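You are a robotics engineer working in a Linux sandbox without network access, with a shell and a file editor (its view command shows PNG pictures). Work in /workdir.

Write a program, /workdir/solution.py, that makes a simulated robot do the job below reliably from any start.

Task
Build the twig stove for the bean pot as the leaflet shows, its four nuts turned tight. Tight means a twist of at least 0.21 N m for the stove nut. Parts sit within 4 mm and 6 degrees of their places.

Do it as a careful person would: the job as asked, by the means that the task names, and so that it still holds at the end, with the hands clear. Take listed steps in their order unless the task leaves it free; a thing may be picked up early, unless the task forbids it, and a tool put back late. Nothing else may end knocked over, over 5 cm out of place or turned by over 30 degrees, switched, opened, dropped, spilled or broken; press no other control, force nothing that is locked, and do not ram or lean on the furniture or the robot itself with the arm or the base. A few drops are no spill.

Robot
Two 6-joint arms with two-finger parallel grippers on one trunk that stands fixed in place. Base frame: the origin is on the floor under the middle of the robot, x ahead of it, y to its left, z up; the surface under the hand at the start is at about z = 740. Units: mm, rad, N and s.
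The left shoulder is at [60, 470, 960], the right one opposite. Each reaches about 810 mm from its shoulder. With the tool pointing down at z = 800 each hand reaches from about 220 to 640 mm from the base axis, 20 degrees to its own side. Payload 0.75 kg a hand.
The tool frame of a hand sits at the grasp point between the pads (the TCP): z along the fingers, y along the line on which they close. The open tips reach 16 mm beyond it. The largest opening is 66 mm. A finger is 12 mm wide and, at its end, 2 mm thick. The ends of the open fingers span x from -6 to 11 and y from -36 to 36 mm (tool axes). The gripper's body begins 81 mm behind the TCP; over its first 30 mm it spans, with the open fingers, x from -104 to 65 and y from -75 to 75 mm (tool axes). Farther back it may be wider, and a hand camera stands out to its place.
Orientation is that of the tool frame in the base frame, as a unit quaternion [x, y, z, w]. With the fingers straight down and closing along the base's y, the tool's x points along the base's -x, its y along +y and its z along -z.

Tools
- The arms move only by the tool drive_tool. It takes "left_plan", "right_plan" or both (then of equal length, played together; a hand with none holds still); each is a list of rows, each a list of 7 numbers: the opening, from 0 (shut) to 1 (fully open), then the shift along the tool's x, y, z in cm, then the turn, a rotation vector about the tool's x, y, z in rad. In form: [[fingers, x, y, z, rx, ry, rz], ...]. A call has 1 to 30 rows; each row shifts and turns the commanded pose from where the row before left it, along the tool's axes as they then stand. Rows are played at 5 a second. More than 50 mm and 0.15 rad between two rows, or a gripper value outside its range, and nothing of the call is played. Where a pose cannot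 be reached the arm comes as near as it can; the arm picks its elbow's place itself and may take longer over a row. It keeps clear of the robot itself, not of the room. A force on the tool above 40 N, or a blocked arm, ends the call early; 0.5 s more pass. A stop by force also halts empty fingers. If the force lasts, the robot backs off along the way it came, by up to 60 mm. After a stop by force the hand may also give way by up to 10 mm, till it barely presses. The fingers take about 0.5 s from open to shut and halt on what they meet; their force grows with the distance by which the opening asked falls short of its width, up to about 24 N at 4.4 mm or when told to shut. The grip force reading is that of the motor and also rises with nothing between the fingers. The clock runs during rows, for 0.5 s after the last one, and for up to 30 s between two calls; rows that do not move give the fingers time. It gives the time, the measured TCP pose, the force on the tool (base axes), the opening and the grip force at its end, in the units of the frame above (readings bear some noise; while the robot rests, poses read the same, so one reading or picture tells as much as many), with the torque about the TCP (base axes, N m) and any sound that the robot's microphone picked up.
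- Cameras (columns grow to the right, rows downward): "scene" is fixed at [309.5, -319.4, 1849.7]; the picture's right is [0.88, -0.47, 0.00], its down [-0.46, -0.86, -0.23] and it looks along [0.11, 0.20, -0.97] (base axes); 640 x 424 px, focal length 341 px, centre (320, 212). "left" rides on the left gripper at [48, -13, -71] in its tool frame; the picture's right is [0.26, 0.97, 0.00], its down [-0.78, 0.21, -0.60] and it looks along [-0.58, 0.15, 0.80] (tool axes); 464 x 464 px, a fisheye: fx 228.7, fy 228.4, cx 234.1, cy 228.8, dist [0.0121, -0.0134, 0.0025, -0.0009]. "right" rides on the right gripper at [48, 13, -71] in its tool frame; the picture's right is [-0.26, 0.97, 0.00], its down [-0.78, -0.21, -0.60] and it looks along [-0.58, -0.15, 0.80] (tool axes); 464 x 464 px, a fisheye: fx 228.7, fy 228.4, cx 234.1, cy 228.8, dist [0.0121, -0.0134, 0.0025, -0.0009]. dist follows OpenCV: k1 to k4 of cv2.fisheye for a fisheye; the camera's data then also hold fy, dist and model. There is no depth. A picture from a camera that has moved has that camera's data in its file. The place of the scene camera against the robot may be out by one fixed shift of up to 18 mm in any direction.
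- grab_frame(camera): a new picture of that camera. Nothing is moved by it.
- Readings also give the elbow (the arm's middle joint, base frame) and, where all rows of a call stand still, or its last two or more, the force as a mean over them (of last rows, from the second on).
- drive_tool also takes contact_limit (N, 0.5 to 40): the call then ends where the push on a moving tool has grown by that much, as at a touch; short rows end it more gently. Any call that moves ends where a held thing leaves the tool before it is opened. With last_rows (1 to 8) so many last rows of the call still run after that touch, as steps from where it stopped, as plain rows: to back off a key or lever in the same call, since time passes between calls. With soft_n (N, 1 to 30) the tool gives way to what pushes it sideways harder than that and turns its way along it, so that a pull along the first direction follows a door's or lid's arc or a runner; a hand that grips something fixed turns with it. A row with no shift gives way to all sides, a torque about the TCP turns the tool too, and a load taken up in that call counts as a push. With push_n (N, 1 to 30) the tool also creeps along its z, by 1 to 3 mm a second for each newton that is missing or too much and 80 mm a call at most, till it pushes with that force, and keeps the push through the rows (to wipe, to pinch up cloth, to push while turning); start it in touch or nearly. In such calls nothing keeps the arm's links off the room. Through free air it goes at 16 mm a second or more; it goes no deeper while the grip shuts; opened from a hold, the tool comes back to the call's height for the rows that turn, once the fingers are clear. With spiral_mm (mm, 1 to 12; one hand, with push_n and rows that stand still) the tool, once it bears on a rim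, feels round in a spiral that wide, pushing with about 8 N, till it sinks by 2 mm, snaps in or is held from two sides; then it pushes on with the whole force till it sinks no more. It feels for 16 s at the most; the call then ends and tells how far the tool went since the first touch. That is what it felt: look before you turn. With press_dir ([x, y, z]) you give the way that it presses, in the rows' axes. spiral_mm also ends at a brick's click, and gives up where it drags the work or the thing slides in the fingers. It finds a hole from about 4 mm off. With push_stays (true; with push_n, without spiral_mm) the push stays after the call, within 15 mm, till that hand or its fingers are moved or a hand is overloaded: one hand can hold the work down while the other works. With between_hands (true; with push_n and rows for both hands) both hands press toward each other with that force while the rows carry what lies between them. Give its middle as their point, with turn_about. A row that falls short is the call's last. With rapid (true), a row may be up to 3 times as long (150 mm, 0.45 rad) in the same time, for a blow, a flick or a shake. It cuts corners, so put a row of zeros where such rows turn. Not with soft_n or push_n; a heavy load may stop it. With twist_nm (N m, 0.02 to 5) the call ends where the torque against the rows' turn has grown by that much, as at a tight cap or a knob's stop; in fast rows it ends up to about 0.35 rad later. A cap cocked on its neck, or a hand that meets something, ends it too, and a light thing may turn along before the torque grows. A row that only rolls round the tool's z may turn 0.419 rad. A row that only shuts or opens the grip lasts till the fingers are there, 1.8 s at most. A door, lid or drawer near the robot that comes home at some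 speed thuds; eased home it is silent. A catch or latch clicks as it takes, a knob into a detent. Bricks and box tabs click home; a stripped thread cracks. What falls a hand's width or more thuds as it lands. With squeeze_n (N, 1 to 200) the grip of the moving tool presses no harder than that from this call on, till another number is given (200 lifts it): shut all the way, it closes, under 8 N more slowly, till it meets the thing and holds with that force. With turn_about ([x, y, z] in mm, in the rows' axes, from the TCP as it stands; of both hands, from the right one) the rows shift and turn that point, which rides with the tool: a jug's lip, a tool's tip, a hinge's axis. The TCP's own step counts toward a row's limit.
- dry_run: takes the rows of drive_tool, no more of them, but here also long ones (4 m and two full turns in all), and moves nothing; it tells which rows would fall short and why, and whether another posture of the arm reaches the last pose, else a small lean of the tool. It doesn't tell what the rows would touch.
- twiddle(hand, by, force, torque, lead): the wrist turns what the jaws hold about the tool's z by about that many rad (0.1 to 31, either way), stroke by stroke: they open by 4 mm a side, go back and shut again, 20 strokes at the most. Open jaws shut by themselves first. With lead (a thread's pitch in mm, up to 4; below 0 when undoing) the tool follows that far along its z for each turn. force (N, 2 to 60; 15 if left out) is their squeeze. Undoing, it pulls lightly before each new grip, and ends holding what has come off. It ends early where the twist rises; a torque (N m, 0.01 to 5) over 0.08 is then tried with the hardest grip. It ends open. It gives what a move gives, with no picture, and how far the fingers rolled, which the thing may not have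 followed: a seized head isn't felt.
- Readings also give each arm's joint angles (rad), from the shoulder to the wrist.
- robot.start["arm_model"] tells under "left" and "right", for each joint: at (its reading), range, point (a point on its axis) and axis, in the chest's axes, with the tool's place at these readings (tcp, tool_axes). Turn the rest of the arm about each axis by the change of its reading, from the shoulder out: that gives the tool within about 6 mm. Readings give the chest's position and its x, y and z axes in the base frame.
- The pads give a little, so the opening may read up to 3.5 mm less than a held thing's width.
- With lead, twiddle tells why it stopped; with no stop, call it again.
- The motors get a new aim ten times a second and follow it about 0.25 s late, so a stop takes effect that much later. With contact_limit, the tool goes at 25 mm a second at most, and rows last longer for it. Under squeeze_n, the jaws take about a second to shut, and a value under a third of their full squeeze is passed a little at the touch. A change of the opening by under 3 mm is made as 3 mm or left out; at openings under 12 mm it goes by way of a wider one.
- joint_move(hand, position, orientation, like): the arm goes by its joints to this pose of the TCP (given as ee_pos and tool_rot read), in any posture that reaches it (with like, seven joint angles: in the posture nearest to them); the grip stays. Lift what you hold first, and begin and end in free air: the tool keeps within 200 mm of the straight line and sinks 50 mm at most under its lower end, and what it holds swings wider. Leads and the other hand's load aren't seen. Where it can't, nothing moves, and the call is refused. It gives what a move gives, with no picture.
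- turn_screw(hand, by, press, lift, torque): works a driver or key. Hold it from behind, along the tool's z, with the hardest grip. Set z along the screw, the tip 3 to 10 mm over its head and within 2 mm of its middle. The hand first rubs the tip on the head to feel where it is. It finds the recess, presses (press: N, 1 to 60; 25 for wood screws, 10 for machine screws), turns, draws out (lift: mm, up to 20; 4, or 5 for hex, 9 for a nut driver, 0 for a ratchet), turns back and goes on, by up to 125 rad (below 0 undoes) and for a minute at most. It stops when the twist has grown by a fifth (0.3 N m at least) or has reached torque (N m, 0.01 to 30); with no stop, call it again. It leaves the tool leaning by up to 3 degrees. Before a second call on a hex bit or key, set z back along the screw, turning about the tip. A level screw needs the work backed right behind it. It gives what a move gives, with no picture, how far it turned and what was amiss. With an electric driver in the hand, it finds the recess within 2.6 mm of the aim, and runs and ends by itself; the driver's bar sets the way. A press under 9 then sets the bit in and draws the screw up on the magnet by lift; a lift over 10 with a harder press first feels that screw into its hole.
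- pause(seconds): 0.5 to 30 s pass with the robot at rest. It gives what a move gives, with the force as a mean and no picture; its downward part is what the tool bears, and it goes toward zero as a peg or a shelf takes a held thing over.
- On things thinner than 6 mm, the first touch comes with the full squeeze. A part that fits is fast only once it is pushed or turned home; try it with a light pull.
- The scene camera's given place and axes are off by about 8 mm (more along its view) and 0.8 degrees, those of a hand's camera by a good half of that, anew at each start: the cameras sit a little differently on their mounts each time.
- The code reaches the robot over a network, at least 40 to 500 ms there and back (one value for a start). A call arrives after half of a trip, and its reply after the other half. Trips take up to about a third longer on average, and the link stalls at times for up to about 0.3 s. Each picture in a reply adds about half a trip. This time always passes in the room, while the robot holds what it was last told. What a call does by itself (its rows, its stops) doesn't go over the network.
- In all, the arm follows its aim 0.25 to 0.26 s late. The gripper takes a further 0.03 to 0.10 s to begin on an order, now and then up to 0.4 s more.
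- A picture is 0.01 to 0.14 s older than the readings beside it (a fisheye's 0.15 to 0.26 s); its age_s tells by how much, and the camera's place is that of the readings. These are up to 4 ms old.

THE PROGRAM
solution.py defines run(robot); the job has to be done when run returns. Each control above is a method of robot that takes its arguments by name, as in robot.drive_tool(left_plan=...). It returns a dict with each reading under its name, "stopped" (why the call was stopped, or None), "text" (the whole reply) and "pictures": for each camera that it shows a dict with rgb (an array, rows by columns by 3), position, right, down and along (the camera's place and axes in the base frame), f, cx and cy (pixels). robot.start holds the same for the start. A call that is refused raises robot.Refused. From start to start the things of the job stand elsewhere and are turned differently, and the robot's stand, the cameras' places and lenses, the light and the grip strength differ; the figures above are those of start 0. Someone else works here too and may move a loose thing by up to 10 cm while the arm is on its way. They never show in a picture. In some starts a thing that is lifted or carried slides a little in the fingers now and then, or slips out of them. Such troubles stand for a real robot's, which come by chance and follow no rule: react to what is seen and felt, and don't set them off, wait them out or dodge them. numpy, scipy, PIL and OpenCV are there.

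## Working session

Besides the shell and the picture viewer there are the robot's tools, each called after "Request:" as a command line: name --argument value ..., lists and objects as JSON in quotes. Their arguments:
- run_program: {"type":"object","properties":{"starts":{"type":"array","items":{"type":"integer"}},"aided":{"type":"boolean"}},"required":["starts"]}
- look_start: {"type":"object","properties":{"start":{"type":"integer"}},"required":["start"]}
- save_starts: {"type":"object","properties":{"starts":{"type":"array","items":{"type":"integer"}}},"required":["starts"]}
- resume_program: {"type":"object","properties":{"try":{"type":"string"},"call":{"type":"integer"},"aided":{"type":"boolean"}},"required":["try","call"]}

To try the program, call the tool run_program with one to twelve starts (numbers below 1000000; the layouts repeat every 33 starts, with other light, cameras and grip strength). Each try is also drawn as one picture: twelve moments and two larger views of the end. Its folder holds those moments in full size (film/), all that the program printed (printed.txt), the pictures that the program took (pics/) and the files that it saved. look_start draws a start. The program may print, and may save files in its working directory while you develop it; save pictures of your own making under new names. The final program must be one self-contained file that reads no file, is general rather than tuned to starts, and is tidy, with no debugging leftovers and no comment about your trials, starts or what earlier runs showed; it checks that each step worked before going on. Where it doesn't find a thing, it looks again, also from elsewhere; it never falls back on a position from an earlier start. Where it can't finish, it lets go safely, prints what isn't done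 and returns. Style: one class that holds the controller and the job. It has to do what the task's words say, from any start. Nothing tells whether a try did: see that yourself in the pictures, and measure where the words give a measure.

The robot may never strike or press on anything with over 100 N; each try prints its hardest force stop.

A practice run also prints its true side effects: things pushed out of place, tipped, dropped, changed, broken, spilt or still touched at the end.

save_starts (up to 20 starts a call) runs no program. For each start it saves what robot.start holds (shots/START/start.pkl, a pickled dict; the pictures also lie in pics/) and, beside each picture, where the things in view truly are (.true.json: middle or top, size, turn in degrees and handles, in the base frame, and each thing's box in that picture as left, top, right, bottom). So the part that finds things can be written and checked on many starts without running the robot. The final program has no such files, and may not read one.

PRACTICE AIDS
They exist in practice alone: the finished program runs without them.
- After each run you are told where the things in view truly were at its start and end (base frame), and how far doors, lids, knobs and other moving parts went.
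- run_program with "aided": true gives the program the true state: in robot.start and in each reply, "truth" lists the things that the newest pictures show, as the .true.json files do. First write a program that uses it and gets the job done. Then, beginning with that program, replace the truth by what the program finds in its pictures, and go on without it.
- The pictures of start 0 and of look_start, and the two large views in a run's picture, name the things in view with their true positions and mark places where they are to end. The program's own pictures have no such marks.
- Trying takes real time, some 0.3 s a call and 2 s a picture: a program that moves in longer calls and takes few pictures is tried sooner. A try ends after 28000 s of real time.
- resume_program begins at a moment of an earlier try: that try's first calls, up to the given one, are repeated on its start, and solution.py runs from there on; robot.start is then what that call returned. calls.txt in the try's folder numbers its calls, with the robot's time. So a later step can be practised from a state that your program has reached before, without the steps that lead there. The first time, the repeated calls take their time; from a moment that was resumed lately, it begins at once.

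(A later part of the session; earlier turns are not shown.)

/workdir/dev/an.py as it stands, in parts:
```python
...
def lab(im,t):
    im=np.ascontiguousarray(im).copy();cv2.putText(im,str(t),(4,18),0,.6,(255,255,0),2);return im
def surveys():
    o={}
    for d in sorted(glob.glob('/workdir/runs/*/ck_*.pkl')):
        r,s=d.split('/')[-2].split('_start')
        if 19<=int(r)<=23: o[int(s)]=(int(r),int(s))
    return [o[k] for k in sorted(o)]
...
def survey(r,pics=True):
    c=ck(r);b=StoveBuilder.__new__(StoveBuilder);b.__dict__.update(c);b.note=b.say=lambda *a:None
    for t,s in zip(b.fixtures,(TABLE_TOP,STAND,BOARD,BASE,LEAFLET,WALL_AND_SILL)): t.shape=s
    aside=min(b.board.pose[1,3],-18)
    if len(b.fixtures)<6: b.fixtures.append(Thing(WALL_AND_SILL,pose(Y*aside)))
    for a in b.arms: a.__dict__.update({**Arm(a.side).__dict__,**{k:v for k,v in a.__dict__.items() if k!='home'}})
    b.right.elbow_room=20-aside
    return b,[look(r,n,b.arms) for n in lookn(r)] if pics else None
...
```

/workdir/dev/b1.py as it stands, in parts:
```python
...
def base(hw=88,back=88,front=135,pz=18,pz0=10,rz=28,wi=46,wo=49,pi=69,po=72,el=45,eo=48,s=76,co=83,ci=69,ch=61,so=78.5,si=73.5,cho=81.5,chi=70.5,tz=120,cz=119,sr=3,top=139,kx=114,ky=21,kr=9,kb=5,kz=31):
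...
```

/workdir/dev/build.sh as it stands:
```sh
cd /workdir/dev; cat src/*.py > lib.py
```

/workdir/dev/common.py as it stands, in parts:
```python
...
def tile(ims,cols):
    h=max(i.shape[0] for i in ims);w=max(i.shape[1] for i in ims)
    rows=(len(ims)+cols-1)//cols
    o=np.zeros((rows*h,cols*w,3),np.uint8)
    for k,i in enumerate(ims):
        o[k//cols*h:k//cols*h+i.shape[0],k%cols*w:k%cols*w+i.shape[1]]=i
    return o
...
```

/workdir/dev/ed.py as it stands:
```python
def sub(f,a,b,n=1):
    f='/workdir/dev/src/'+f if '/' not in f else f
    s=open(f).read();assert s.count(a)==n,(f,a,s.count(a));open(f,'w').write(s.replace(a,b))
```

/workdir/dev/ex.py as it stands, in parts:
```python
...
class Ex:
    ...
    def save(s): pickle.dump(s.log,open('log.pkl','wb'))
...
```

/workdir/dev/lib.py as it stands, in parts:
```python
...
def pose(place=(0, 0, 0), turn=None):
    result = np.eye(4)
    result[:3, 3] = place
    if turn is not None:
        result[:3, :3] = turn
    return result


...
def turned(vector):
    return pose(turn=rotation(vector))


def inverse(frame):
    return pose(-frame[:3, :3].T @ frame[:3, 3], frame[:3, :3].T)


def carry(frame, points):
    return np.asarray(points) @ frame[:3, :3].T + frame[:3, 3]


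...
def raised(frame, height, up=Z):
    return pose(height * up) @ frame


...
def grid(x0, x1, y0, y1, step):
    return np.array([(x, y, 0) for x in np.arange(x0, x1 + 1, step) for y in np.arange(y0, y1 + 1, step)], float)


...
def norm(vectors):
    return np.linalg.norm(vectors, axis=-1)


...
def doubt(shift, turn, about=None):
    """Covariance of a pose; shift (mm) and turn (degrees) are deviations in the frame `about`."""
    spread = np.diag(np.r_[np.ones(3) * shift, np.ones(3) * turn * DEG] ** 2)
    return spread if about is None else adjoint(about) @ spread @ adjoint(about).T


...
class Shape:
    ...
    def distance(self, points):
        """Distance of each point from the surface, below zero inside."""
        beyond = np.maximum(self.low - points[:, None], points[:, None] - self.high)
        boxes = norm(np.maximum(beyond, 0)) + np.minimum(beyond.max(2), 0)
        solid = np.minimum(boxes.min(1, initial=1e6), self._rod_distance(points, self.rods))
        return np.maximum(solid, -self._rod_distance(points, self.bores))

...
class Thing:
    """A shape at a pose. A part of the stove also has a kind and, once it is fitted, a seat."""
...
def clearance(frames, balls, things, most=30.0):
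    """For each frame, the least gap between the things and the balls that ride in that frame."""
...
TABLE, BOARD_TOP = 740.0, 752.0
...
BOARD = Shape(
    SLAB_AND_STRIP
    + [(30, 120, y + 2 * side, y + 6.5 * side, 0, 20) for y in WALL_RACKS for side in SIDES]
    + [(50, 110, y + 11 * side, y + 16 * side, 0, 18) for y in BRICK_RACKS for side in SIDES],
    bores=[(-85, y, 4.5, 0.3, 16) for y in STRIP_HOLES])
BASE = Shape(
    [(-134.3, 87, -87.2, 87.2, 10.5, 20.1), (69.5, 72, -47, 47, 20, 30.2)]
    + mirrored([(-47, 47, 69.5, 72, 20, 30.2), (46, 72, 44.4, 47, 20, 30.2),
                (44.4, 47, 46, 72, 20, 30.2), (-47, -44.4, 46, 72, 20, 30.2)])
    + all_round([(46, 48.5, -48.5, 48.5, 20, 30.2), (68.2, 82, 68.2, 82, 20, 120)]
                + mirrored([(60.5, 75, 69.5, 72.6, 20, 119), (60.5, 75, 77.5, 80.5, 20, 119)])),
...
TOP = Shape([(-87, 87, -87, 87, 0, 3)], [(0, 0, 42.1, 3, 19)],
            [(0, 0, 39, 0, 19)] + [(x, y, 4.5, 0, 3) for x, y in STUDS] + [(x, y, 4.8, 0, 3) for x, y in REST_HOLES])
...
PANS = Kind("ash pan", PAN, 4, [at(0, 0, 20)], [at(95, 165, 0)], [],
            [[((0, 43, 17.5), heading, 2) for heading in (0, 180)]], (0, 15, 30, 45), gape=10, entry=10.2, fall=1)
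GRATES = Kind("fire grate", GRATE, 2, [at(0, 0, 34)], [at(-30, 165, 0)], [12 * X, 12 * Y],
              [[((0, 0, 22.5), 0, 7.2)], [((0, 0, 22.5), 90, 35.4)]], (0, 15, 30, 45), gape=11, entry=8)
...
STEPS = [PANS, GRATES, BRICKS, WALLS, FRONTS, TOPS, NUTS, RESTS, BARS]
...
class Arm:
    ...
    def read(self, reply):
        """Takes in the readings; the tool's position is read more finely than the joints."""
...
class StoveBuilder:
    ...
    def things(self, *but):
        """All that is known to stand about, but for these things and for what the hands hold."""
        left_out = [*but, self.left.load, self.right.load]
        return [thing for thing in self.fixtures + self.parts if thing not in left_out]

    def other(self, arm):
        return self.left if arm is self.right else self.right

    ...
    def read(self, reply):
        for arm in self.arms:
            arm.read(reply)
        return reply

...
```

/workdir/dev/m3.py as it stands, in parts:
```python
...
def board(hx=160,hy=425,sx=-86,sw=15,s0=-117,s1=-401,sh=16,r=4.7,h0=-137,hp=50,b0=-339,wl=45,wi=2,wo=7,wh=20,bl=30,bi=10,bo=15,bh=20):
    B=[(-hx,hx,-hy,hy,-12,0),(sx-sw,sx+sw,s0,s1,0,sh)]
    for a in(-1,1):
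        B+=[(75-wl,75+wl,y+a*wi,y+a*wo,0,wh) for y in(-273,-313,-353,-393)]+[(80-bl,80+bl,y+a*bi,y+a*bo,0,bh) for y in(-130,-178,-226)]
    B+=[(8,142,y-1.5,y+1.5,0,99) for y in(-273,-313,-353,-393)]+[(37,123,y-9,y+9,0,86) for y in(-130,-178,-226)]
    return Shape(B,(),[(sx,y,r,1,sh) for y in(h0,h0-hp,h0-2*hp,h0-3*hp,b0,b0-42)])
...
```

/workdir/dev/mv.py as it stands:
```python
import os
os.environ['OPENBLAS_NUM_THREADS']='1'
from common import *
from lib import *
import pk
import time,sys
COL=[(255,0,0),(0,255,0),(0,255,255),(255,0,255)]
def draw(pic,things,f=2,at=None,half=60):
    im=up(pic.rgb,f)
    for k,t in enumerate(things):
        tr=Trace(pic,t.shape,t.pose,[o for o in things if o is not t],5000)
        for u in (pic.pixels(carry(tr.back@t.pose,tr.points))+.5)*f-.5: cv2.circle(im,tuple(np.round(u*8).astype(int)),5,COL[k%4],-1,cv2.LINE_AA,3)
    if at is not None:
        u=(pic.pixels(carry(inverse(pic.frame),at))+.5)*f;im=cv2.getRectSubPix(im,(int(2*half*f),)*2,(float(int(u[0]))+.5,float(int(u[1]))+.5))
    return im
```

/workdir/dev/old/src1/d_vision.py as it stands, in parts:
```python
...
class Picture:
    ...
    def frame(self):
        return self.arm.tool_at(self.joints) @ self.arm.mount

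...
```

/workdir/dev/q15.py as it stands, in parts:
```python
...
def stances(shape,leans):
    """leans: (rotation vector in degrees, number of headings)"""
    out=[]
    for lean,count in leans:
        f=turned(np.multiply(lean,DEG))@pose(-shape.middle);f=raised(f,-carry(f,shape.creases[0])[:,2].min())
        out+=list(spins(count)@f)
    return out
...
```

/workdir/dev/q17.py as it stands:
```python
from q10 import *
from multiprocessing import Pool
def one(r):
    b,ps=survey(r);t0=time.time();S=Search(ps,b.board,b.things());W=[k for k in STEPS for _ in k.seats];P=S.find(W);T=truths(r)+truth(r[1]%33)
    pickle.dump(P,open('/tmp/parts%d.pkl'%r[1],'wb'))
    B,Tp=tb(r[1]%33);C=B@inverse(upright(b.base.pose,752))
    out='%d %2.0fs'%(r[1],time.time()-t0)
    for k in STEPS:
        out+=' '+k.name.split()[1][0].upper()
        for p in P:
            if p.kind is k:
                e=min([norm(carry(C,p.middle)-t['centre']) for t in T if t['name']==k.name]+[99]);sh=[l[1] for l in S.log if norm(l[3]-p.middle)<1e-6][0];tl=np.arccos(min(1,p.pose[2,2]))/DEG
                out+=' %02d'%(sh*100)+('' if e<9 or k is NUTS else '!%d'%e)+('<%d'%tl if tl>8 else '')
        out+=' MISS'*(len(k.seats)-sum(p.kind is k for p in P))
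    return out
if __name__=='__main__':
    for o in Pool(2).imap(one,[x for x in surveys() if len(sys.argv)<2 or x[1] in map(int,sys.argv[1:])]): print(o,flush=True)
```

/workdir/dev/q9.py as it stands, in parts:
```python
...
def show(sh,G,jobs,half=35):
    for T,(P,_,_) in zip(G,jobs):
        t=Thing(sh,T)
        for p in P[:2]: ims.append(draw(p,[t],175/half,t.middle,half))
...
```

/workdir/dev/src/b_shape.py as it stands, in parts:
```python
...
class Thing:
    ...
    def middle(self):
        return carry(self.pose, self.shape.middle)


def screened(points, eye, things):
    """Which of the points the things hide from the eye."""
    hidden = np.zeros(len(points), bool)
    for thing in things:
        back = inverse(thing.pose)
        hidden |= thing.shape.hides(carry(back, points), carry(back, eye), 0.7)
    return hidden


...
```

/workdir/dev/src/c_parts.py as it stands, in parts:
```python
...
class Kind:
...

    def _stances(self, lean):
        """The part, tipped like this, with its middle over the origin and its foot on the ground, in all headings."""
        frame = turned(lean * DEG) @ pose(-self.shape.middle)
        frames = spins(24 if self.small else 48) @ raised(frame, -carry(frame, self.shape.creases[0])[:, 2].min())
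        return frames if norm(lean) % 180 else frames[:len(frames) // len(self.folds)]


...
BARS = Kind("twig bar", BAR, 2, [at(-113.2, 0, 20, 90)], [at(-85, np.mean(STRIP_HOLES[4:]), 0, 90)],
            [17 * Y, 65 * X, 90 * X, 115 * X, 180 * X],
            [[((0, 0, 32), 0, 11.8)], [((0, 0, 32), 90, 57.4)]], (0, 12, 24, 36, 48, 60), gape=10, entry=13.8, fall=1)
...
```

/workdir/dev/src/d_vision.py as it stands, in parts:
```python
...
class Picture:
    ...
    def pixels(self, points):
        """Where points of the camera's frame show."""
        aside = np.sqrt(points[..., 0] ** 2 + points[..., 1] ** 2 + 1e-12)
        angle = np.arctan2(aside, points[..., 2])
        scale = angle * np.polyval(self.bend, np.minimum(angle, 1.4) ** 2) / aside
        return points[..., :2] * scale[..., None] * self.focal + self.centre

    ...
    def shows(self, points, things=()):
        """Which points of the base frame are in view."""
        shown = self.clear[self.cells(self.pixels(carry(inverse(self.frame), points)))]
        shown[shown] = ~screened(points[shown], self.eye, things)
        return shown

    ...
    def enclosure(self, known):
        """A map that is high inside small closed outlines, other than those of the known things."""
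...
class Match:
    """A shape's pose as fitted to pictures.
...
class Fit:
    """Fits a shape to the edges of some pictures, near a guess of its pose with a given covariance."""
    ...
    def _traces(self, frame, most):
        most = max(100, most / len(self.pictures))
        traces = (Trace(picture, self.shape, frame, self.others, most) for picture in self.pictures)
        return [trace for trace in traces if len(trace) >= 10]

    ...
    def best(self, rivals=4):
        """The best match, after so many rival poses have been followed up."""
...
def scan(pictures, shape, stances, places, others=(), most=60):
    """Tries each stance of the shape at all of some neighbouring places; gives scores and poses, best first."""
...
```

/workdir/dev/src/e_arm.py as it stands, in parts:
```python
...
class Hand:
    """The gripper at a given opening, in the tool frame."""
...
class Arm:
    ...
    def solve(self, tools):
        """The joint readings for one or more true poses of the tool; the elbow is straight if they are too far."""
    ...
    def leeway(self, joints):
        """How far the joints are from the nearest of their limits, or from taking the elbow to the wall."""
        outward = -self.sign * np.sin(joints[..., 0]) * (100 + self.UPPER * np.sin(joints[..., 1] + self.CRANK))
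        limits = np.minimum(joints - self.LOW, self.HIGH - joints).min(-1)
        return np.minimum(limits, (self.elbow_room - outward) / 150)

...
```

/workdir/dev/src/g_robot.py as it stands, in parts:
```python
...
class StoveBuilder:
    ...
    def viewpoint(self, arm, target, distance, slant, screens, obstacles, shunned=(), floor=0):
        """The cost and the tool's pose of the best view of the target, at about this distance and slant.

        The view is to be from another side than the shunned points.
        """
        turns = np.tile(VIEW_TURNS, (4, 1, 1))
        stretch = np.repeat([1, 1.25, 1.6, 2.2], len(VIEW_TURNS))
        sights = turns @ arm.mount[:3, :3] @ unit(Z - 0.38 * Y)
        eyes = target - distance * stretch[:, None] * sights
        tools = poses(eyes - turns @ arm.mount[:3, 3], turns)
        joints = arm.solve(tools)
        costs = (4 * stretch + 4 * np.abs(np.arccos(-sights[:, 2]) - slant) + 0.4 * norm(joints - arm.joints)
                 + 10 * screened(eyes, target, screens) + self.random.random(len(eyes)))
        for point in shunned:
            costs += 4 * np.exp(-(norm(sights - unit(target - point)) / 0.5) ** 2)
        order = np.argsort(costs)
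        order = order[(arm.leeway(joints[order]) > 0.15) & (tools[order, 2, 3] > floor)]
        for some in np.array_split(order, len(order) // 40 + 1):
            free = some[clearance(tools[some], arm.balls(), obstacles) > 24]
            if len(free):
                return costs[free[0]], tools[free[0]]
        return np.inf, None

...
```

```bash
cd /workdir/dev; cat > src/d_wsearch.py <<'E'
def nearest_views(pictures, point, things, count=4):
    showing = [picture for picture in pictures if picture.shows(point[None], things)[0]]
    return sorted(showing, key=lambda picture: norm(picture.eye - point))[:count]


class Search:
    """Looks for loose parts on and around the board, in pictures from several sides."""

    AREA, STEP = (-260, 260, -540, 540), 4
    DECKS = {BOARD: 0, BASE: 20, TOP: 3}

    def __init__(self, pictures, board, known):
        self.pictures, self.board, self.known = pictures, board, list(known)
        self.spots = carry(board.pose, grid(*self.AREA, self.STEP))
        self.layout = (self.AREA[1] - self.AREA[0]) // self.STEP + 1, -1

    def ground(self, points):
        """The height of what a thing would lie on at each of these points."""
        heights = np.full(len(points), TABLE)
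        for thing in self.known:
            if thing.shape in self.DECKS:
                local, (low, high) = carry(inverse(thing.pose), points)[:, :2], thing.shape.bounds[:, :2]
                over = ((local > low) & (local < high)).all(1)
                heights = np.maximum(heights, over * (thing.pose[2, 3] + self.DECKS[thing.shape]))
        return heights

    def hints(self, size, count):
        """The likeliest places of unknown things of this size."""
        outlined = [thing for thing in self.known if thing.kind or thing.shape in self.DECKS]
        self.spots[:, 2] = self.ground(self.spots)
        points = np.vstack([self.spots + height * Z for height in (10, 20, 30)])
        votes, views = np.zeros(len(points)), np.zeros(len(points))
        for picture in self.pictures:
            shown = (norm(points - picture.eye) < 380) & (points[:, 0] > 195)
            shown[shown] = picture.shows(points[shown], self.known)
            cells = picture.cells(picture.pixels(carry(inverse(picture.frame), points[shown])))
            votes[shown] += picture.enclosure(outlined)[cells]
            views += shown
        votes = (votes / (views + 0.5)).reshape(3, -1) ** 2
        places = self.spots + np.outer(10 + 10 * votes.argmax(0), Z)
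        votes = cv2.GaussianBlur(votes.max(0).reshape(self.layout), (0, 0), size / self.STEP).ravel()
        for _ in range(count):
            if votes.max() > 0.02:
                place = places[votes.argmax()]
                votes[norm(places - place) < max(26, 1.6 * size)] = 0
                yield place

    def identify(self, kind, place):
        """The best match of such a part about this place, in any of its stances."""
        pictures = nearest_views(self.pictures, place, self.known)
        if not pictures:
            return Match(pose(place))
        reach = 0.55 * kind.shape.radius
        offsets = grid(-reach, reach, -reach, reach, 3 if kind.small else 4)
        heights = self.ground(place + 1.5 * offsets)
        places = np.vstack([offsets + (*place[:2], height)
                            for height in np.linspace(heights.min(), heights.max(), 3 if np.ptp(heights) else 1)])
        guesses = scan(pictures[:3], kind.shape, kind.stances, places, self.near(place), 50 if kind.small else 150)
        spread = doubt(2, 7, pose(kind.shape.middle))
        return max((Fit(pictures, kind.shape, guess, spread, self.near(place)).best(2)
                    for score, guess in guesses[:3] if score >= 0.85 * guesses[0][0]), key=merit)

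    def near(self, place):
        return [thing for thing in self.known if thing.shape.distance(carry(inverse(thing.pose), [place]))[0] < 90]

    def accept(self, kind, match, wanted):
        """Takes a match for a part if it is clear and lies where nothing else does."""
        part = Thing(kind.shape, match.pose, kind)
        taken = any(other.kind and norm(other.middle - part.middle) < 20 for other in self.known)
        self.log.append((kind.name, match.share, match.length, part.middle, taken)) #DEV
        if match.share > (0.5 if kind.small else 0.4) and match.length > 100 and not taken:
            self.known.append(part)
            wanted.remove(kind)

    def find(self, kinds):
        """As many parts of this list of kinds as the pictures show."""
        wanted, before = list(kinds), len(self.known)
        self.log = [] #DEV
        large = [kind for kind in STEPS if kind in wanted and not kind.small]
        racked = [Thing(kind.shape, self.board.pose @ rack, kind) for kind in large for rack in kind.racks]
        for guess in racked:
            if guess.kind in wanted:
                others = [thing for thing in self.known[:before] + racked if norm(thing.middle - guess.middle) > 15]
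                pictures = nearest_views(self.pictures, carry(guess.pose, guess.shape.bounds[1] * Z), others)
                match = Fit(pictures, guess.shape, guess.pose, doubt((3, 3, 1), 2), others).best()
                self.accept(guess.kind, match, wanted)
        for group in [[kind] for kind in large[::-1]] + [[kind for kind in STEPS if kind.small]]:
            if set(group) & set(wanted):
                for place in self.hints(*((4, 8 + len(wanted)) if group[0].small else (24, 6))):
                    matches = [(kind, self.identify(kind, place)) for kind in group if kind in wanted]
                    if matches:
                        self.accept(*max(matches, key=lambda pair: pair[1].merit), wanted)
        return self.known[before:]


E
python3 - <<'E'
from ed import sub
sub('d_vision.py','most = max(100, most / len(self.pictures))','most = max(100, most / max(1, len(self.pictures)))')
E
sh build.sh; timeout 570 python3 q17.py 2>&1 | tail -40
```

```text
33 10s P 59 G 64 B 67 77 72 W 52 55 64 F 51 T 64 N 75 79 68 71 R 64 58 59 60 B 87
34 10s P 59 G 66 B 80 76 75 W 69 70 68 F 61 T 60 N 76 77 66<27 68<30 R 67 63 59 58 B 59<86
35  9s P 56 G 60 B 78 81 82 W 68 67 73 F 66 T 55 N 59<57 67 71 64 R 60<90 64 69 57 B 71<15
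36  9s P 63 G 68 B 74 77 72 W 74 63 68 F 65 T 71 N 80 77 84 78 R 59<89 67 66 59 B 74
37  9s P 49 G 64 B 60 67 74 W 59 58 57 F 57 T 57 N 70 70 61 69 R 63 60 58 55 B 70
38 10s P 51 G 65 B 72 75 73 W 65 68 67 F 63 T 61 N 73 75 74 77 R 69 64 64 65 B 74
39 11s P 63 G 65 B 72 76 81 W 63 69 73 F 64 T 67 N 74 75 78 63<57 R 78 73 78 74 B 79
40  9s P 61 G 67 B 69 70 74 W 56 56 58 F 51 T 63 N 74 69 66<25 68 R 66 61 64 60 B 66
41 14s P 63<9 G 69 B 84 78 70 W 61 68 74 F 64 T 62 N 75 74 69 69 R 70 64 58 60 B 77<16
42 10s P 58 G 65 B 77 79 75 W 60 64 75 F 57 T 61 N 79 78 68<23 59<93 R 64 65 68 60 B 75
43 10s P 61 G 62 B 73 78 82 W 72 65 69 F 72 T 66 N 75 72 68<22 75 R 73 61 65 67 B 77
44 10s P 64 G 68 B 79 76 75 W 69 74 75 F 64 T 65 N 78 63 71 65 R 52<87 78 73 62 B 68<61
45 11s P 57 G 70 B 81 78 75 W 69 68 74 F 66 T 60 N 75 76 79 69 R 67 68 75 64 B 61<95
46 14s P 62 G 68 B 74 81 77 W 61 66 64 F 59 T 67 N 79 75 74 63<102 R 71 71 68 61 B 68
47 13s P 61 G 72 B 76 73 67 W 68 71 61 F 62 T 67 N 77 69 65 75 R 62 62 64 50 B 71!80<98
48 20s P MISS G 60 B 67 65 68 W 53 53 57 F 49 T 68 N 70 64 67 MISS R 68 66 53 58 B 62
49 10s P 58 G 43!16 B 83 77 79 W 69 77 69 F 62 T 64 N 77 68 75 64<57 R 59<90 72 69 73 B 76
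50 11s P 54 G 60 B 75 75 73 W 57 61 62 F 56 T 61 N 76 63<60 78 68<31 R 69 69 MISS MISS B 75<16
51 11s P 66 G 70 B 74 70 79 W 71 64 64 F 72 T 67 N 84 70<90 82 79 R 65 73 70 66 B 80<15
52 12s P 64 G 71 B 74 80 81 W 71 75 79 F 70 T 69 N 61<89 78 81 73<59 R 76 76 72 76 B 74
53  9s P 61 G 65 B 73 74 72 W 62 62 65 F 61 T 65 N 53<88 77 76 78 R 76 75 66 66 B 70
54 16s P 47!99 G 72<8 B 80 83 84 W 76 74 70 F 70 T 59 N 75 68 65 77 R 80 74 67 69 B 73<15
55 11s P 63 G 73<8 B 76 80 82 W 66 62 72 F 67 T 68 N 80 74 84 82 R 71 77 73 60 B 71<10
56  7s P 65 G 70 B 83 82 84 W 75 62 73 F 67 T 64 N 77 73 70<29 75 R 71 76 64 68 B 76
57 11s P 64 G 71 B 79 77 80 W 64 64 62 F 62 T 62 N 76 76 69<19 65 R 68 75 60 62 B 81
58 13s P 59 G 69 B 69 75 78 W 64 64 64 F 57 T 69 N 71 71 78 72 R 54<89 71 67 65 B 67!99<85
59 11s P 58 G 65 B 77 79 75 W 55 61 60 F 59 T 54 N 76 73 73 65 R 71 63 67 59 B 72
60 10s P 55 G 65 B 78 78 77 W 62 59 62 F 58 T 68 N 80 74 77 72<27 R 74 62 71 63 B 58<90
61 11s P 60 G 65 B 78 72 79 W 64 61 60 F 62 T 53 N 63<34 77 73 68 R 77 61 65 68 B 53!99<88
62 13s P 59 G 69 B 67 73 74 W 53 49 52 F 45 T 65 N 72 75 68 65 R 68 66 58 MISS B 60!99<61
64 10s P 54 G 68 B 78 75 77 W 58 60 64 F 55 T 57 N 68<24 70 69<23 68<25 R 67 56 71 60 B 72
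65 10s P 50 G 60 B 64 68 67 W 56 58 58 F 62 T 61 N 82 73<28 75 70 R 68 55 57 62 B 80
```

```bash
cd /workdir/dev; cat > q16.py <<'E'
from an import *
ims=[]
for a in sys.argv[1:]:
    s,w=a.split(':');r=[x for x in surveys() if x[1]==int(s)][0]
    b,ps=survey(r);P=pickle.load(open('/tmp/parts%d.pkl'%r[1],'rb'))
    if ',' in w: c=np.array(eval(w),float);th=[]
    else: th=[[p for p in P if w.rstrip('0123') in p.kind.name][int(w[-1]) if w[-1].isdigit() else 0]];c=th[0].middle
    own=nearest_views(ps,c,b.things()+[p for p in P if p not in th],3)
    ims+=[lab(draw(p,th,2.4 if 0 else 3,c,40),(r[1],int(norm(p.eye-c)))) for p in own]+[np.zeros((9,9,3),np.uint8)]*(3-len(own));print(a,c)
save('a.png',tile(ims,6))
E
python3 q16.py 47:bar 58:bar 61:bar 62:bar 48:426,159,770 50:672,-228,755 62:670,-247,755 50:342,-419,780 42:nut3 46:nut3
```

```text
47:bar [324.67 -54.11 770.3 ]
58:bar [ 375.11 -128.69  763.22]
61:bar [458.98 -36.69 756.5 ]
62:bar [427.55 -59.03 763.68]
48:426,159,770 [426. 159. 770.]
50:672,-228,755 [ 672. -228.  755.]
62:670,-247,755 [ 670. -247.  755.]
50:342,-419,780 [ 342. -419.  780.]
42:nut3 [330.6  332.12 753.51]
46:nut3 [ 359.49 -112.45  762.7 ]
```

View /workdir/view/a.png

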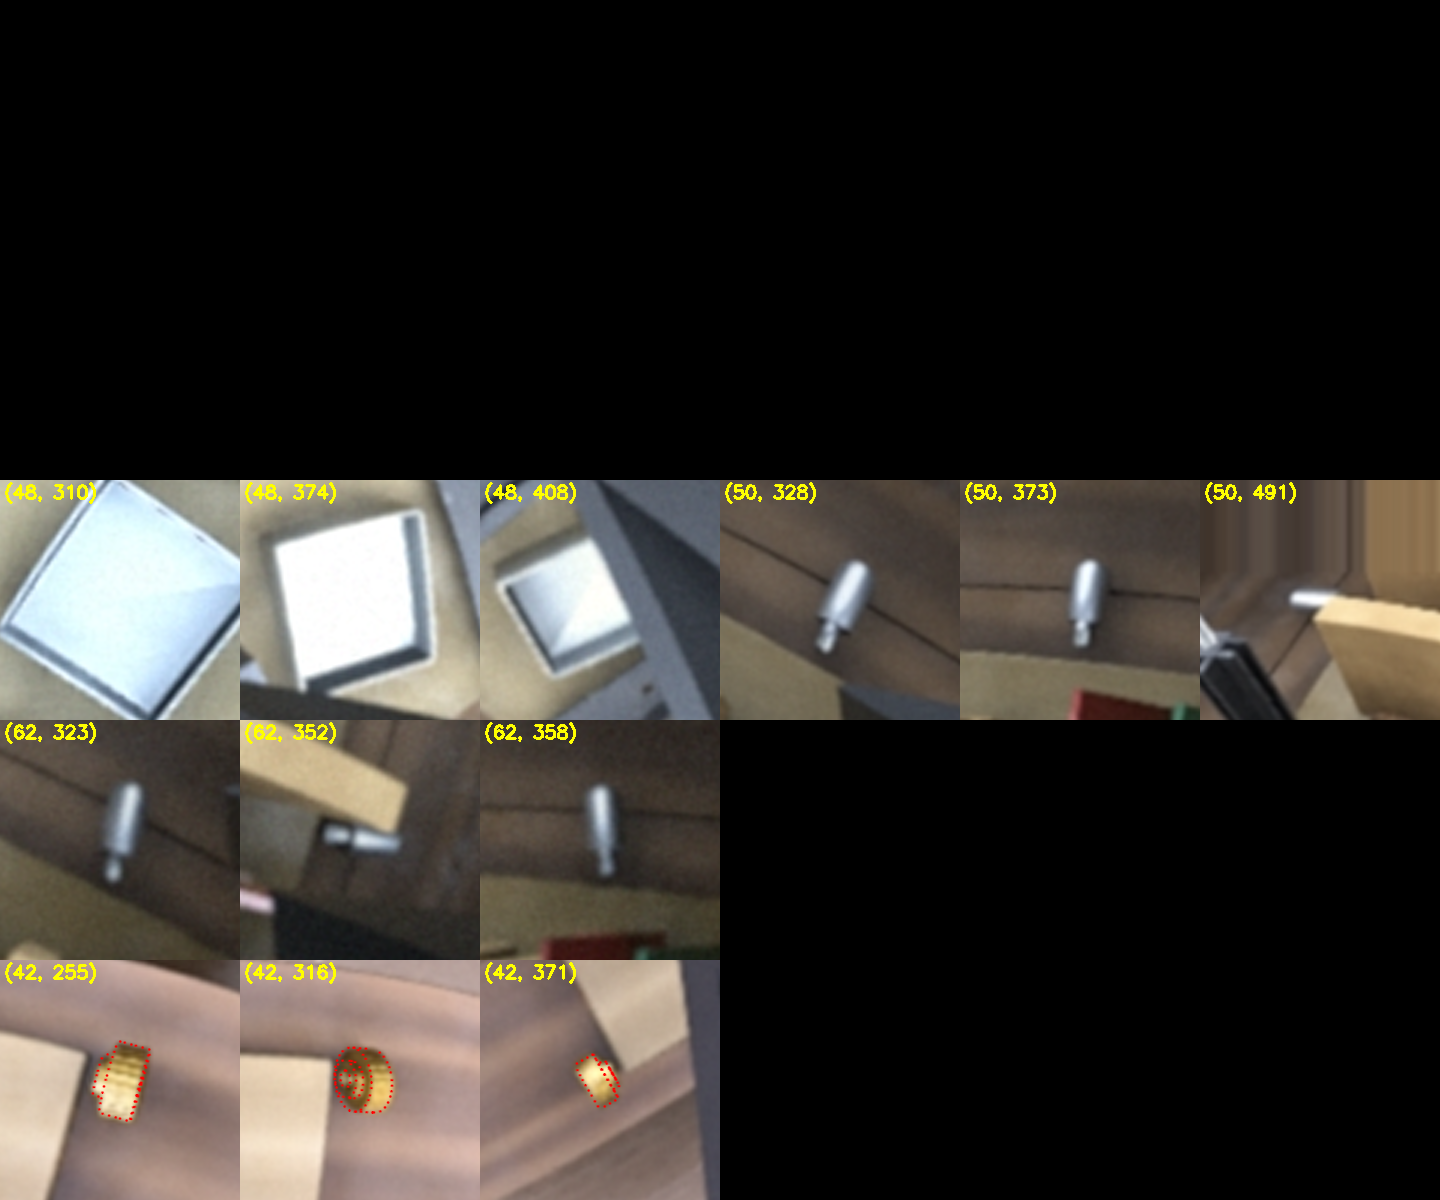

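```bash
cd /workdir/dev; python3 - <<'E'
s=open('src/d_wsearch.py').read()
a=s.index('    def hints(');b=s.index('    def identify(')
s=s[:a]+'''    def peaks(self, values, places, size, count, least):
        values = cv2.GaussianBlur(values.reshape(self.layout), (0, 0), size / self.STEP).ravel()
        found = []
        while len(found) < count and values.max() > least:
            found.append(places[values.argmax()])
            values[norm(places - found[-1]) < 18 + 2 * size] = 0
        return found

    def hints(self, size, count):
        """The likeliest places of unknown things of this size."""
        outlined = [thing for thing in self.known if thing.kind or thing.shape in self.DECKS]
        self.spots[:, 2] = self.ground(self.spots)
        points = np.vstack([self.spots + height * Z for height in (10, 20, 30)])
        votes, views = np.zeros(len(points)), np.zeros(len(points))
        for picture in self.pictures:
            weights = np.clip((450 - norm(points - picture.eye)) / 130, 0, 1)
            shown = (weights > 0) & (points[:, 0] > 195)
            shown[shown] = picture.shows(points[shown], self.known)
            cells = picture.cells(picture.pixels(carry(inverse(picture.frame), points[shown])))
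            votes[shown] += weights[shown] * picture.enclosure(outlined)[cells]
            views[shown] += weights[shown]
        self.views = views.reshape(3, -1).mean(0)
        votes = (votes / (views + 0.4)).reshape(3, -1) ** 2
        return self.peaks(votes.max(0), self.spots + np.outer(10 + 10 * votes.argmax(0), Z), size, count, 0.02)

    def blind_spots(self, margin, count):
        """The places that the pictures show least, of those within the margin around the board."""
        around = BOARD.distance(carry(inverse(self.board.pose), self.spots)) < margin
        unseen = np.clip(2 - self.views, 0, 2) ** 2 * around * (self.spots[:, 0] > 195)
        return self.peaks(unseen, self.spots + 15 * Z, 35, count, 0.1)

'''+s[b:]
a=s.index('    def accept(')
s=s[:a]+'''    def accept(self, kind, match, least):
        """Takes a match for a wanted part if its share is good enough and it lies where nothing else does."""
        part = Thing(kind.shape, match.pose, kind)
        fits = (kind in self.wanted and match.share > least and match.length > 100
                and not any(other.kind and norm(other.middle - part.middle) < 20 for other in self.known)
                and clearance(part.pose[None], kind.shape.balls, self.known)[0] > -7)
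        self.log.append((kind.name, match.share, match.length, part.middle, fits)) #DEV
        if fits:
            self.known.append(part)
            self.wanted.remove(kind)
        return fits

    def find(self, kinds):
        """As many parts of this list of kinds as the pictures show."""
        self.wanted, before = list(kinds), len(self.known)
        self.log = [] #DEV
        large = [kind for kind in STEPS[::-1] if kind in kinds and not kind.small]
        racked, weak = [Thing(kind.shape, self.board.pose @ rack, kind) for kind in large for rack in kind.racks], []
        for guess in racked:
            others = [thing for thing in self.known[:before] + racked if norm(thing.middle - guess.middle) > 15]
            pictures = nearest_views(self.pictures, carry(guess.pose, (guess.shape.bounds[1] + 2) * Z), others)
            weak.append((guess.kind, Fit(pictures, guess.shape, guess.pose, doubt((3, 3, 1), 2), others).best()))
            self.accept(*weak[-1], 0.55 if guess.kind in (PANS, GRATES) else 0.42)
        for group in [[kind] for kind in large] + [[kind for kind in STEPS if kind.small]]:
            if set(group) & set(self.wanted):
                for place in self.hints(*((4, 10 + len(self.wanted)) if group[0].small else (22, 7))):
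                    matches = [(kind, self.identify(kind, place)) for kind in group if kind in self.wanted]
                    if matches:
                        weak.append(max(matches, key=lambda pair: pair[1].merit))
                        self.accept(*weak[-1], 0.56)
                for kind, match in sorted(weak, key=lambda pair: -pair[1].merit):
                    if kind in group and not self.accept(kind, match, 0.48) and kind in self.wanted:
                        self.leads.append(carry(match.pose, kind.shape.middle))
        self.leads = [lead for lead in self.leads if clearance(pose(lead)[None], np.zeros((1, 4)), self.known)[0] > 3]
        return self.known[before:]


'''
s=s.replace('''// self.STEP + 1, -1
''','''// self.STEP + 1, -1
        self.views = np.zeros(len(self.spots))
        self.wanted, self.leads = [], []
''')
open('src/d_wsearch.py','w').write(s)
from ed import sub
sub('./q17.py',"    return out\n","    if S.wanted: out+=str((np.round(S.leads[:3]).tolist(),np.round(S.blind_spots(50,3)).tolist()))\n    return out\n")
E
sh build.sh; timeout 570 python3 q17.py 2>&1 | grep -a 'MISS\|!\|rror\|line'
```

```text
47 16s P 61 G 72 B 76 73 67 W 68 71 61 F 62 T 67 N 77 69 65 75 R 62 64 62 50 B 71!80<98
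50 14s P 54 G 60 B 75 75 73 W 57 61 62 F 56 T 61 N 76 63<60 78 67<31 R 69 69 52 MISS B 75<16([[670.0, -233.0, 752.0], [302.0, -259.0, 755.0], [667.0, -212.0, 750.0]], [[567.0, -207.0, 767.0], [668.0, 81.0, 755.0], [579.0, -295.0, 767.0]])
58 14s P 59 G 69 B 69 75 78 W 64 64 64 F 57 T 69 N 71 71 78 72 R 71 67 65 54<89 B 67!99<85
62 14s P 59 G 69 B 67 73 74 W 53 49 52 F 45 T 65 N 72 75 68 65 R 68 66 58 49!99<92 B 60!99<61
```

```bash
cd /workdir/dev; python3 - <<'E'
from ed import sub
sub('d_wsearch.py','''                and clearance(part.pose[None], kind.shape.balls, self.known)[0] > -7)''','''                and part.middle[2] > self.ground(part.middle[None])[0] - 1
                and clearance(part.pose[None], kind.shape.balls, self.known)[0] > -7)''')
sub('e_arm.py','''        limits = np.minimum(joints - self.LOW, self.HIGH - joints).min(-1)''','''        limits = np.minimum((joints - self.LOW) * [1, 1, 0.45, 1, 1, 1], self.HIGH - joints).min(-1)''')
sub('g_robot.py','(arm.leeway(joints[order]) > 0.15)','(arm.leeway(joints[order]) > 0.1)')
sub('b_shape.py','''def screened(''','''class Place:
    """Where a part can be put: a pose on the base or the board, into which it is guided from the height `entry`."""

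    def __init__(self, host, frame, entry, penalty=0.0):
        self.host, self.frame, self.entry, self.penalty = host, frame, entry, penalty

    @property
    def pose(self):
        return self.host.pose @ self.frame


def screened(''')
open('src/h_plan.py','w').write('''    # ---- planning

    @staticmethod
    def effort(arm, tools, opening, lift, things):
        """How awkward each of these poses of the tool is, with the way up from it; infinite if it can't be had."""
        stages = [tools, pose(Z * lift) @ tools]
        leeway = np.min([arm.leeway(arm.solve(stage)) for stage in stages], 0)
        balls = Hand(opening).balls()
        balls[:, 3] += np.minimum(0.06 * (17 - balls[:, 2]), 7)
        gaps = np.zeros(len(tools))
        reached = leeway > 0.07
        gaps[reached] = clearance(tools[reached], balls, things, 8.0)
        reached &= gaps > 0.3
        return np.where(reached, 40 * np.maximum(0.25 - leeway, 0) ** 2 + 0.03 * (8 - gaps) ** 2, np.inf)

    def grip_efforts(self, arm, kind, frame, lift, things):
        """The effort of each of the kind's grips, in each of its folds, on a part at this pose."""
        tools = frame @ kind.folds[:, None] @ kind.grips
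        efforts = np.zeros(tools.shape[:2])
        for width in np.unique(kind.widths):
            some = tools[:, kind.widths == width].reshape(-1, 4, 4)
            effort = self.effort(arm, some, kind.opening(width), lift, things)
            efforts[:, kind.widths == width] = effort.reshape(len(tools), -1)
        return efforts + kind.strains / 2

''')
sub('c_parts.py','''    def _stances(self''','''    def opening(self, width):
        return min(width + 2 * self.gape, 66)

    def squared(self, frame):
        """The same pose; a round part's is turned about its axis so that its y axis is level."""
        return frame @ turned(Z * np.arctan2(frame[2, 1], frame[2, 0])) if self.round else frame

    def _stances(self''')
E
sh build.sh
cat > q18.py <<'E'
from an import *
from multiprocessing import Pool
def one(r):
  out=[]
  for d in (0,30,60,90):
    b,_=survey(r,0);b.parts=pickle.load(open('/tmp/parts%d.pkl'%r[1],'rb'));b.base.pose=pose(-X*d)@b.base.pose;t0=time.time()
    o='%d %d,%d'%(r[1],*b.base.pose[:2,3]);worst=0
    for k in STEPS:
        o+=' '+k.name.split()[1][0].upper();ps=[p for p in b.parts if p.kind is k]
        E=lambda f,lift,p:np.array([b.grip_efforts(a,k,k.squared(f),lift,b.things(p)).min(0) for a in b.arms])
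        for p,s in zip(ps,k.seats):
            e1=E(p.pose,30,p);e2=E(b.base.pose@s,k.entry+12,p);c=(e1+e2).min()
            f=lambda c:'%.0f'%(c*2) if c<99 else '-'
            o+=' '+(f(c) if c<99 else f(e1.min())+'/'+f(e2.min()));p.pose=b.base.pose@s
            if k is not BARS: worst=max(worst,e2.min())
    out.append(o+' %.0fs'%(time.time()-t0))
    if worst<2.2: break
  return '\n'.join(out)
if __name__=='__main__':
    for o in Pool(2).imap(one,[x for x in surveys() if len(sys.argv)<2 or x[1] in map(int,sys.argv[1:])]): print(o,flush=True)
E
python3 q17.py 47 58 62; python3 q18.py 33 34 35 36 42 61
```

```text
47 15s P 61 G 72 B 76 73 67 W 68 71 61 F 62 T 67 N 77 69 65 75 R 62 64 62 50 B 63
58 14s P 59 G 69 B 69 75 78 W 64 64 64 F 57 T 69 N 71 71 78 72 R 71 67 65 54<89 B 66
62 16s P 59 G 69 B 67 73 74 W 53 49 52 F 45 T 65 N 72 75 68 65 R 68 66 58 49!99<92 B 56<15
33 490,-64 P 0/- G 0/0 B 6 2 0 W 0/- 0/- 0/- F 0 T 2 N 2 1 0/1 5 R 1 1 0 0 B 3 1s
33 460,-64 P 0/- G 0/0 B 1 1 0 W 0/- 0/- 0/- F 0 T 2 N 2 1 0/1 4 R 1 1 0 0 B 3 1s
33 430,-64 P 0/- G 0/0 B 2 0 0 W 0/- 0/- 0/- F 0 T 1 N 3 -/0 0/1 4 R 1 1 0 0 B 3 1s
33 400,-64 P 0/- G 2 B 0 0 0 W 0/- 0/- 0/- F 0 T 1 N 3 -/0 0/0 3 R 2 6 0 0 B 0/1 1s
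34 497,0 P 0/- G 0/- B 0/- 0/0 0 W 0/- 0/- 0/- F 1 T 1 N 3 1 1/2 4 R 3 3 1 1 B -/1 1s
34 467,0 P 0/- G 1 B 7 0/0 0 W 0/- 0/- 0/- F 0 T 1 N 3 1 1/1 4 R 2 2 0 0 B -/1 1s
34 437,0 P 0/- G 0 B 2 7 0 W 0/- 0/- 0/- F 0 T 0 N 3 1 4 4 R 2 2 0 0 B -/1 1s
34 407,0 P 0/- G 1 B 2 2 0 W 0/- 0/- 0/- F 0 T 0 N 2 1 3 4 R 1/0 1 0 0 B -/1 1s
35 545,-12 P 0/- G 0/- B 0/- 0/1 2 W 0/- 0/- 0/- F 1 T 2 N 4 2 1/2 5 R -/3 2 1 1 B 1 0s
35 515,-12 P 0/- G 0/- B 0/- 0/1 1 W 0/- 0/- 0/- F 1 T 2 N 4 2 1/2 4 R -/2 1 1 1 B 1 0s
35 485,-12 P 0/- G 0/1 B 1/- 0/0 0 W 0/- 0/- 0/- F 0 T 1 N 4 2 1/2 4 R -/1 5 0 0 B 1 1s
35 455,-12 P 0/- G 1 B 2/1 7 0 W 0/- 0/- 0/- F 0 T 1 N -/1 2 1/1 3 R -/1 2 0 -/0 B 1 1s
36 444,-58 P 0/- G 0/0 B 6 1 0 W 0/- 0/- 0/- F 0 T 1 N 1 2 2 3 R -/0 1 1 1 B 1 1s
36 414,-58 P 0/- G 2 B 0 0 0 W 0/- 0/- 0/- F 0 T 1 N 1 2 2 3 R -/0 0 1 1 B 1 1s
36 384,-58 P 0/- G 1 B 1 0 0 W 0/- 0/- 0/- F 0 T 1 N -/0 2 1/0 2 R -/0 2 1 1 B 1 1s
36 354,-58 P 0/- G 1 B 0 0 0 W 0/- 0/- 0/- F 0 T 0 N -/0 2 6 2 R -/0 2 1 1 B 1 1s
42 544,-106 P 1/- G 0/0 B 0/- 2 0 W 0/- 0/- 0/- F 0 T 0/0 N 0/0 2 3 8 R 2 2 0 0 B 1 0s
42 514,-106 P 1/- G 0/0 B 2 1 0 W 0/- 0/- 0/- F 0 T 0/0 N 0/0 1 3 5 R 1 1 0 0 B 1 1s
42 484,-106 P 1/- G 0/0 B 2 0 0 W 0/- 0/- 0/- F 0 T 4 N 7 1 -/1 5 R 1 1 0 0 B 1 1s
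42 454,-106 P 1/- G 0/0 B 1 0 0 W 0/- 0/- 0/- F 0 T 2 N 6 2 -/1 5 R 0 0 0 0 B 1 1s
61 576,18 P 0/- G 0/- B 1/- 0/1 7 W 0/- 0/- 0/- F 4 T 2 N 2 2 1/3 6 R 7 2/1 2 2 B 3 0s
61 546,18 P 0/- G 0/- B 1/- 0/1 3 W 0/- 0/- 0/- F 2 T 2 N 2 2 1/2 4 R 4 8 2 2 B 1 0s
61 516,18 P 0/- G 0/- B 1/- 0/0 2 W 0/- 0/- 0/- F 1 T 1 N 3 2 1/2 4 R 4 5 1 1 B 1 1s
61 486,18 P 0/- G 2 B -/- 0/0 0 W 0/- 0/- 0/- F 1 T 1 N -/0 2 1/2 3 R 2 5 1 1 B 1 1s
```

```bash
cd /workdir/dev; python3 - <<'E'
from ed import sub
sub('h_plan.py','kind, frame, lift, things):','kind, frame, gape, lift, things):')
sub('h_plan.py','kind.opening(width)','min(width + 2 * gape, 66)')
sub('c_parts.py','''    def opening(self, width):
        return min(width + 2 * self.gape, 66)

''','')
sub('./q18.py','lambda f,lift,p:','lambda f,g,lift,p:');sub('./q18.py','(f),lift','(f),g,lift');sub('./q18.py','E(p.pose,30,p);e2=E(b.base.pose@s,k.entry+12,p)','E(p.pose,k.gape,30,p);e2=E(raised(b.base.pose@s,k.fall),5,k.entry+12-k.fall,p)')
sub('./q18.py',"    out.append(o+' %.0fs'%(time.time()-t0))\n    if worst<2.2: break","    if worst<2.6: break\n  out.append(o+' d=%d'%d)")
sub('./q18.py','(0,30,60,90)','range(0,150,10)')
E
sh build.sh; python3 q18.py
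```

```text
33 350,-64 P 0/- G 1 B 0 0 0 W 2 3 2 F 0 T 0 N 2 -/0 4 2 R -/0 -/0 0 0 B 0/1 d=140
34 357,0 P 0/- G 0 B 0 1 0 W 4 9 2 F 0 T 0 N 1 0 1 3 R -/0 1 0 0 B -/1 d=140
35 405,-12 P 0/- G 0 B 1 2 0 W 4 0/2 2 F 0 T 0 N -/0 1 4 1 R -/0 -/0 0 -/0 B 1 d=140
36 304,-58 P 0/- G 0 B 0 0 0 W 2 2 2 F 0 T 0 N -/0 1 3 1 R -/0 2 1 1 B 0/- d=140
37 306,-111 P 0/- G 1 B 0 0 0 W 2 2 2 F 0 T 1 N 3 3 9 1 R -/0 0 0 0 B 1/- d=140
38 351,-56 P 0/- G 1 B 0 0 0 W 2 3 2 F 0 T 0 N -/0 -/0 4 1 R -/0 0 0 0 B 0/1 d=140
39 301,-101 P 0/- G 1 B 0 0 0 W 2 2 2 F 0 T 0 N 4 0 5 -/0 R 0 0 0 0 B 0/- d=140
40 398,-6 P 0/- G 0 B 0 2 0 W 5 0/2 2 F 0 T 0 N 2 -/0 2 1 R 1 1 2 0 B 1 d=140
41 303,-11 P -/- G 0 B 0 0 0 W 2 4 2 F 0 T 0 N 1 0 2 1 R 0 3 0 0 B 1/- d=140
42 404,-106 P 1/- G 0/0 B 0 0 0 W 2 2 2 F 0 T 2 N 4 -/0 -/0 3 R 0 0 0 0 B 1 d=140
43 239,-97 P 0/- G 1 B 1 0 0 W 2 2 2 F 0 T 0 N 1 2 1 4 R -/0 0 0 0 B 1 d=140
44 301,3 P 0/- G 1 B 0 0 0 W 2 5 2 F 0 T 0 N 4 1 1 1 R -/0 0 -/0 -/0 B 4/- d=140
45 297,-54 P 0/- G 0 B 0 0 0 W 2 2 2 F 0 T 0 N 2 0 -/0 1 R -/0 0 0 0 B -/- d=140
46 345,-55 P 0/- G 0 B 0 0 0 W 2 3 2 F 0 T 0 N 2 0 4 -/0 R -/0 -/0 -/0 0 B 1 d=140
47 303,-7 P 0/- G 0 B 0 0 0 W 2 5 2 F 0 T 0 N 1 2 -/0 1 R 1 0 0 0 B -/- d=140
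48 305,-8 P 0/- G 0 B 0 0 0 W 2 4 2 F 0 T 0 N 1 -/0 -/0 1 R 0 -/0 0 0 B 0/- d=140
49 347,-64 P 0/- G 1 B 0 0 0 W 2 3 2 F 0 T 0 N 2 1 4 -/0 R -/0 0 0 0 B 3 d=140
50 399,-22 P 0/- G 0 B 0 1 0 W 5 0/2 2 F 0 T 0 N 1 5 4 4 R -/0 1 0 B 1 d=140
51 281,-55 P 0/- G 0 B 0 0 0 W 2 2 2 F 0 T 0 N 2 0 -/0 0 R 0 2 0 0 B 1/- d=140
52 303,-64 P 0/- G 0 B 0 0 0 W 2 2 2 F 0 T 0 N 3 0 4 -/0 R 0 2 1 0 B 0/- d=140
53 400,-17 P 0/- G 0 B 0 2 0 W 5 0/2 2 F 0 T 0 N 1 -/0 3 0 R 1 1 -/0 0 B 1 d=140
54 336,-51 P 0/- G -/0 B 0 0 0 W 2 3 2 F 0 T 0 N 1 1 3 2 R 0 0 0 0 B 3 d=140
55 338,-166 P 1/- G -/0 B 0 0 0 W 2 2 2 F 0 T 2 N 1 1 -/0 3 R 2 0 0 0 B 3 d=140
56 397,-57 P 0/- G 1 B 0 0 0 W 3 5 2 F 0 T 1 N 2 1 7 1 R -/0 -/0 0 0 B 1 d=140
57 304,-93 P 0/- G 1 B 0 0 0 W 2 2 2 F 0 T 0 N 3 -/0 6 1 R -/0 -/0 0 0 B 0/- d=140
58 341,-58 P 0/- G 0 B 0 0 0 W 2 3 2 F 0 T 0 N -/0 0 4 1 R 0 0 0 6 B 4 d=140
59 352,-10 P 0/- G 0 B 0 1 0 W 3 6 2 F 0 T 0 N -/0 0 5 0 R 0 0 0 1 B 0/1 d=140
60 304,-55 P 0/- G 0 B 0 0 0 W 2 2 2 F 0 T 0 N 2 1 -/0 3 R -/0 0 0 0 B -/- d=140
61 436,18 P 0/- G 0 B 3 0/0 0 W 8 0/2 3 F 0 T 0 N -/0 2 4 1 R -/0 3 0 0 B 1 d=140
62 405,-12 P 0/- G 0 B 1 2 0 W 4 0/2 2 F 0 T 0 N 1 1 -/0 1 R 1 1 0 5 B 0/1 d=140
64 384,-54 P 0/- G 1 B 0 0 0 W 2 4 2 F 0 T 0 N -/0 2 7 4 R 0 0 0 0 B 1 d=140
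65 301,-11 P 0/- G 0 B 0 0 0 W 2 5 2 F 0 T 0 N 1 -/0 3 1 R 0 0 0 1 B 0/- d=140
```

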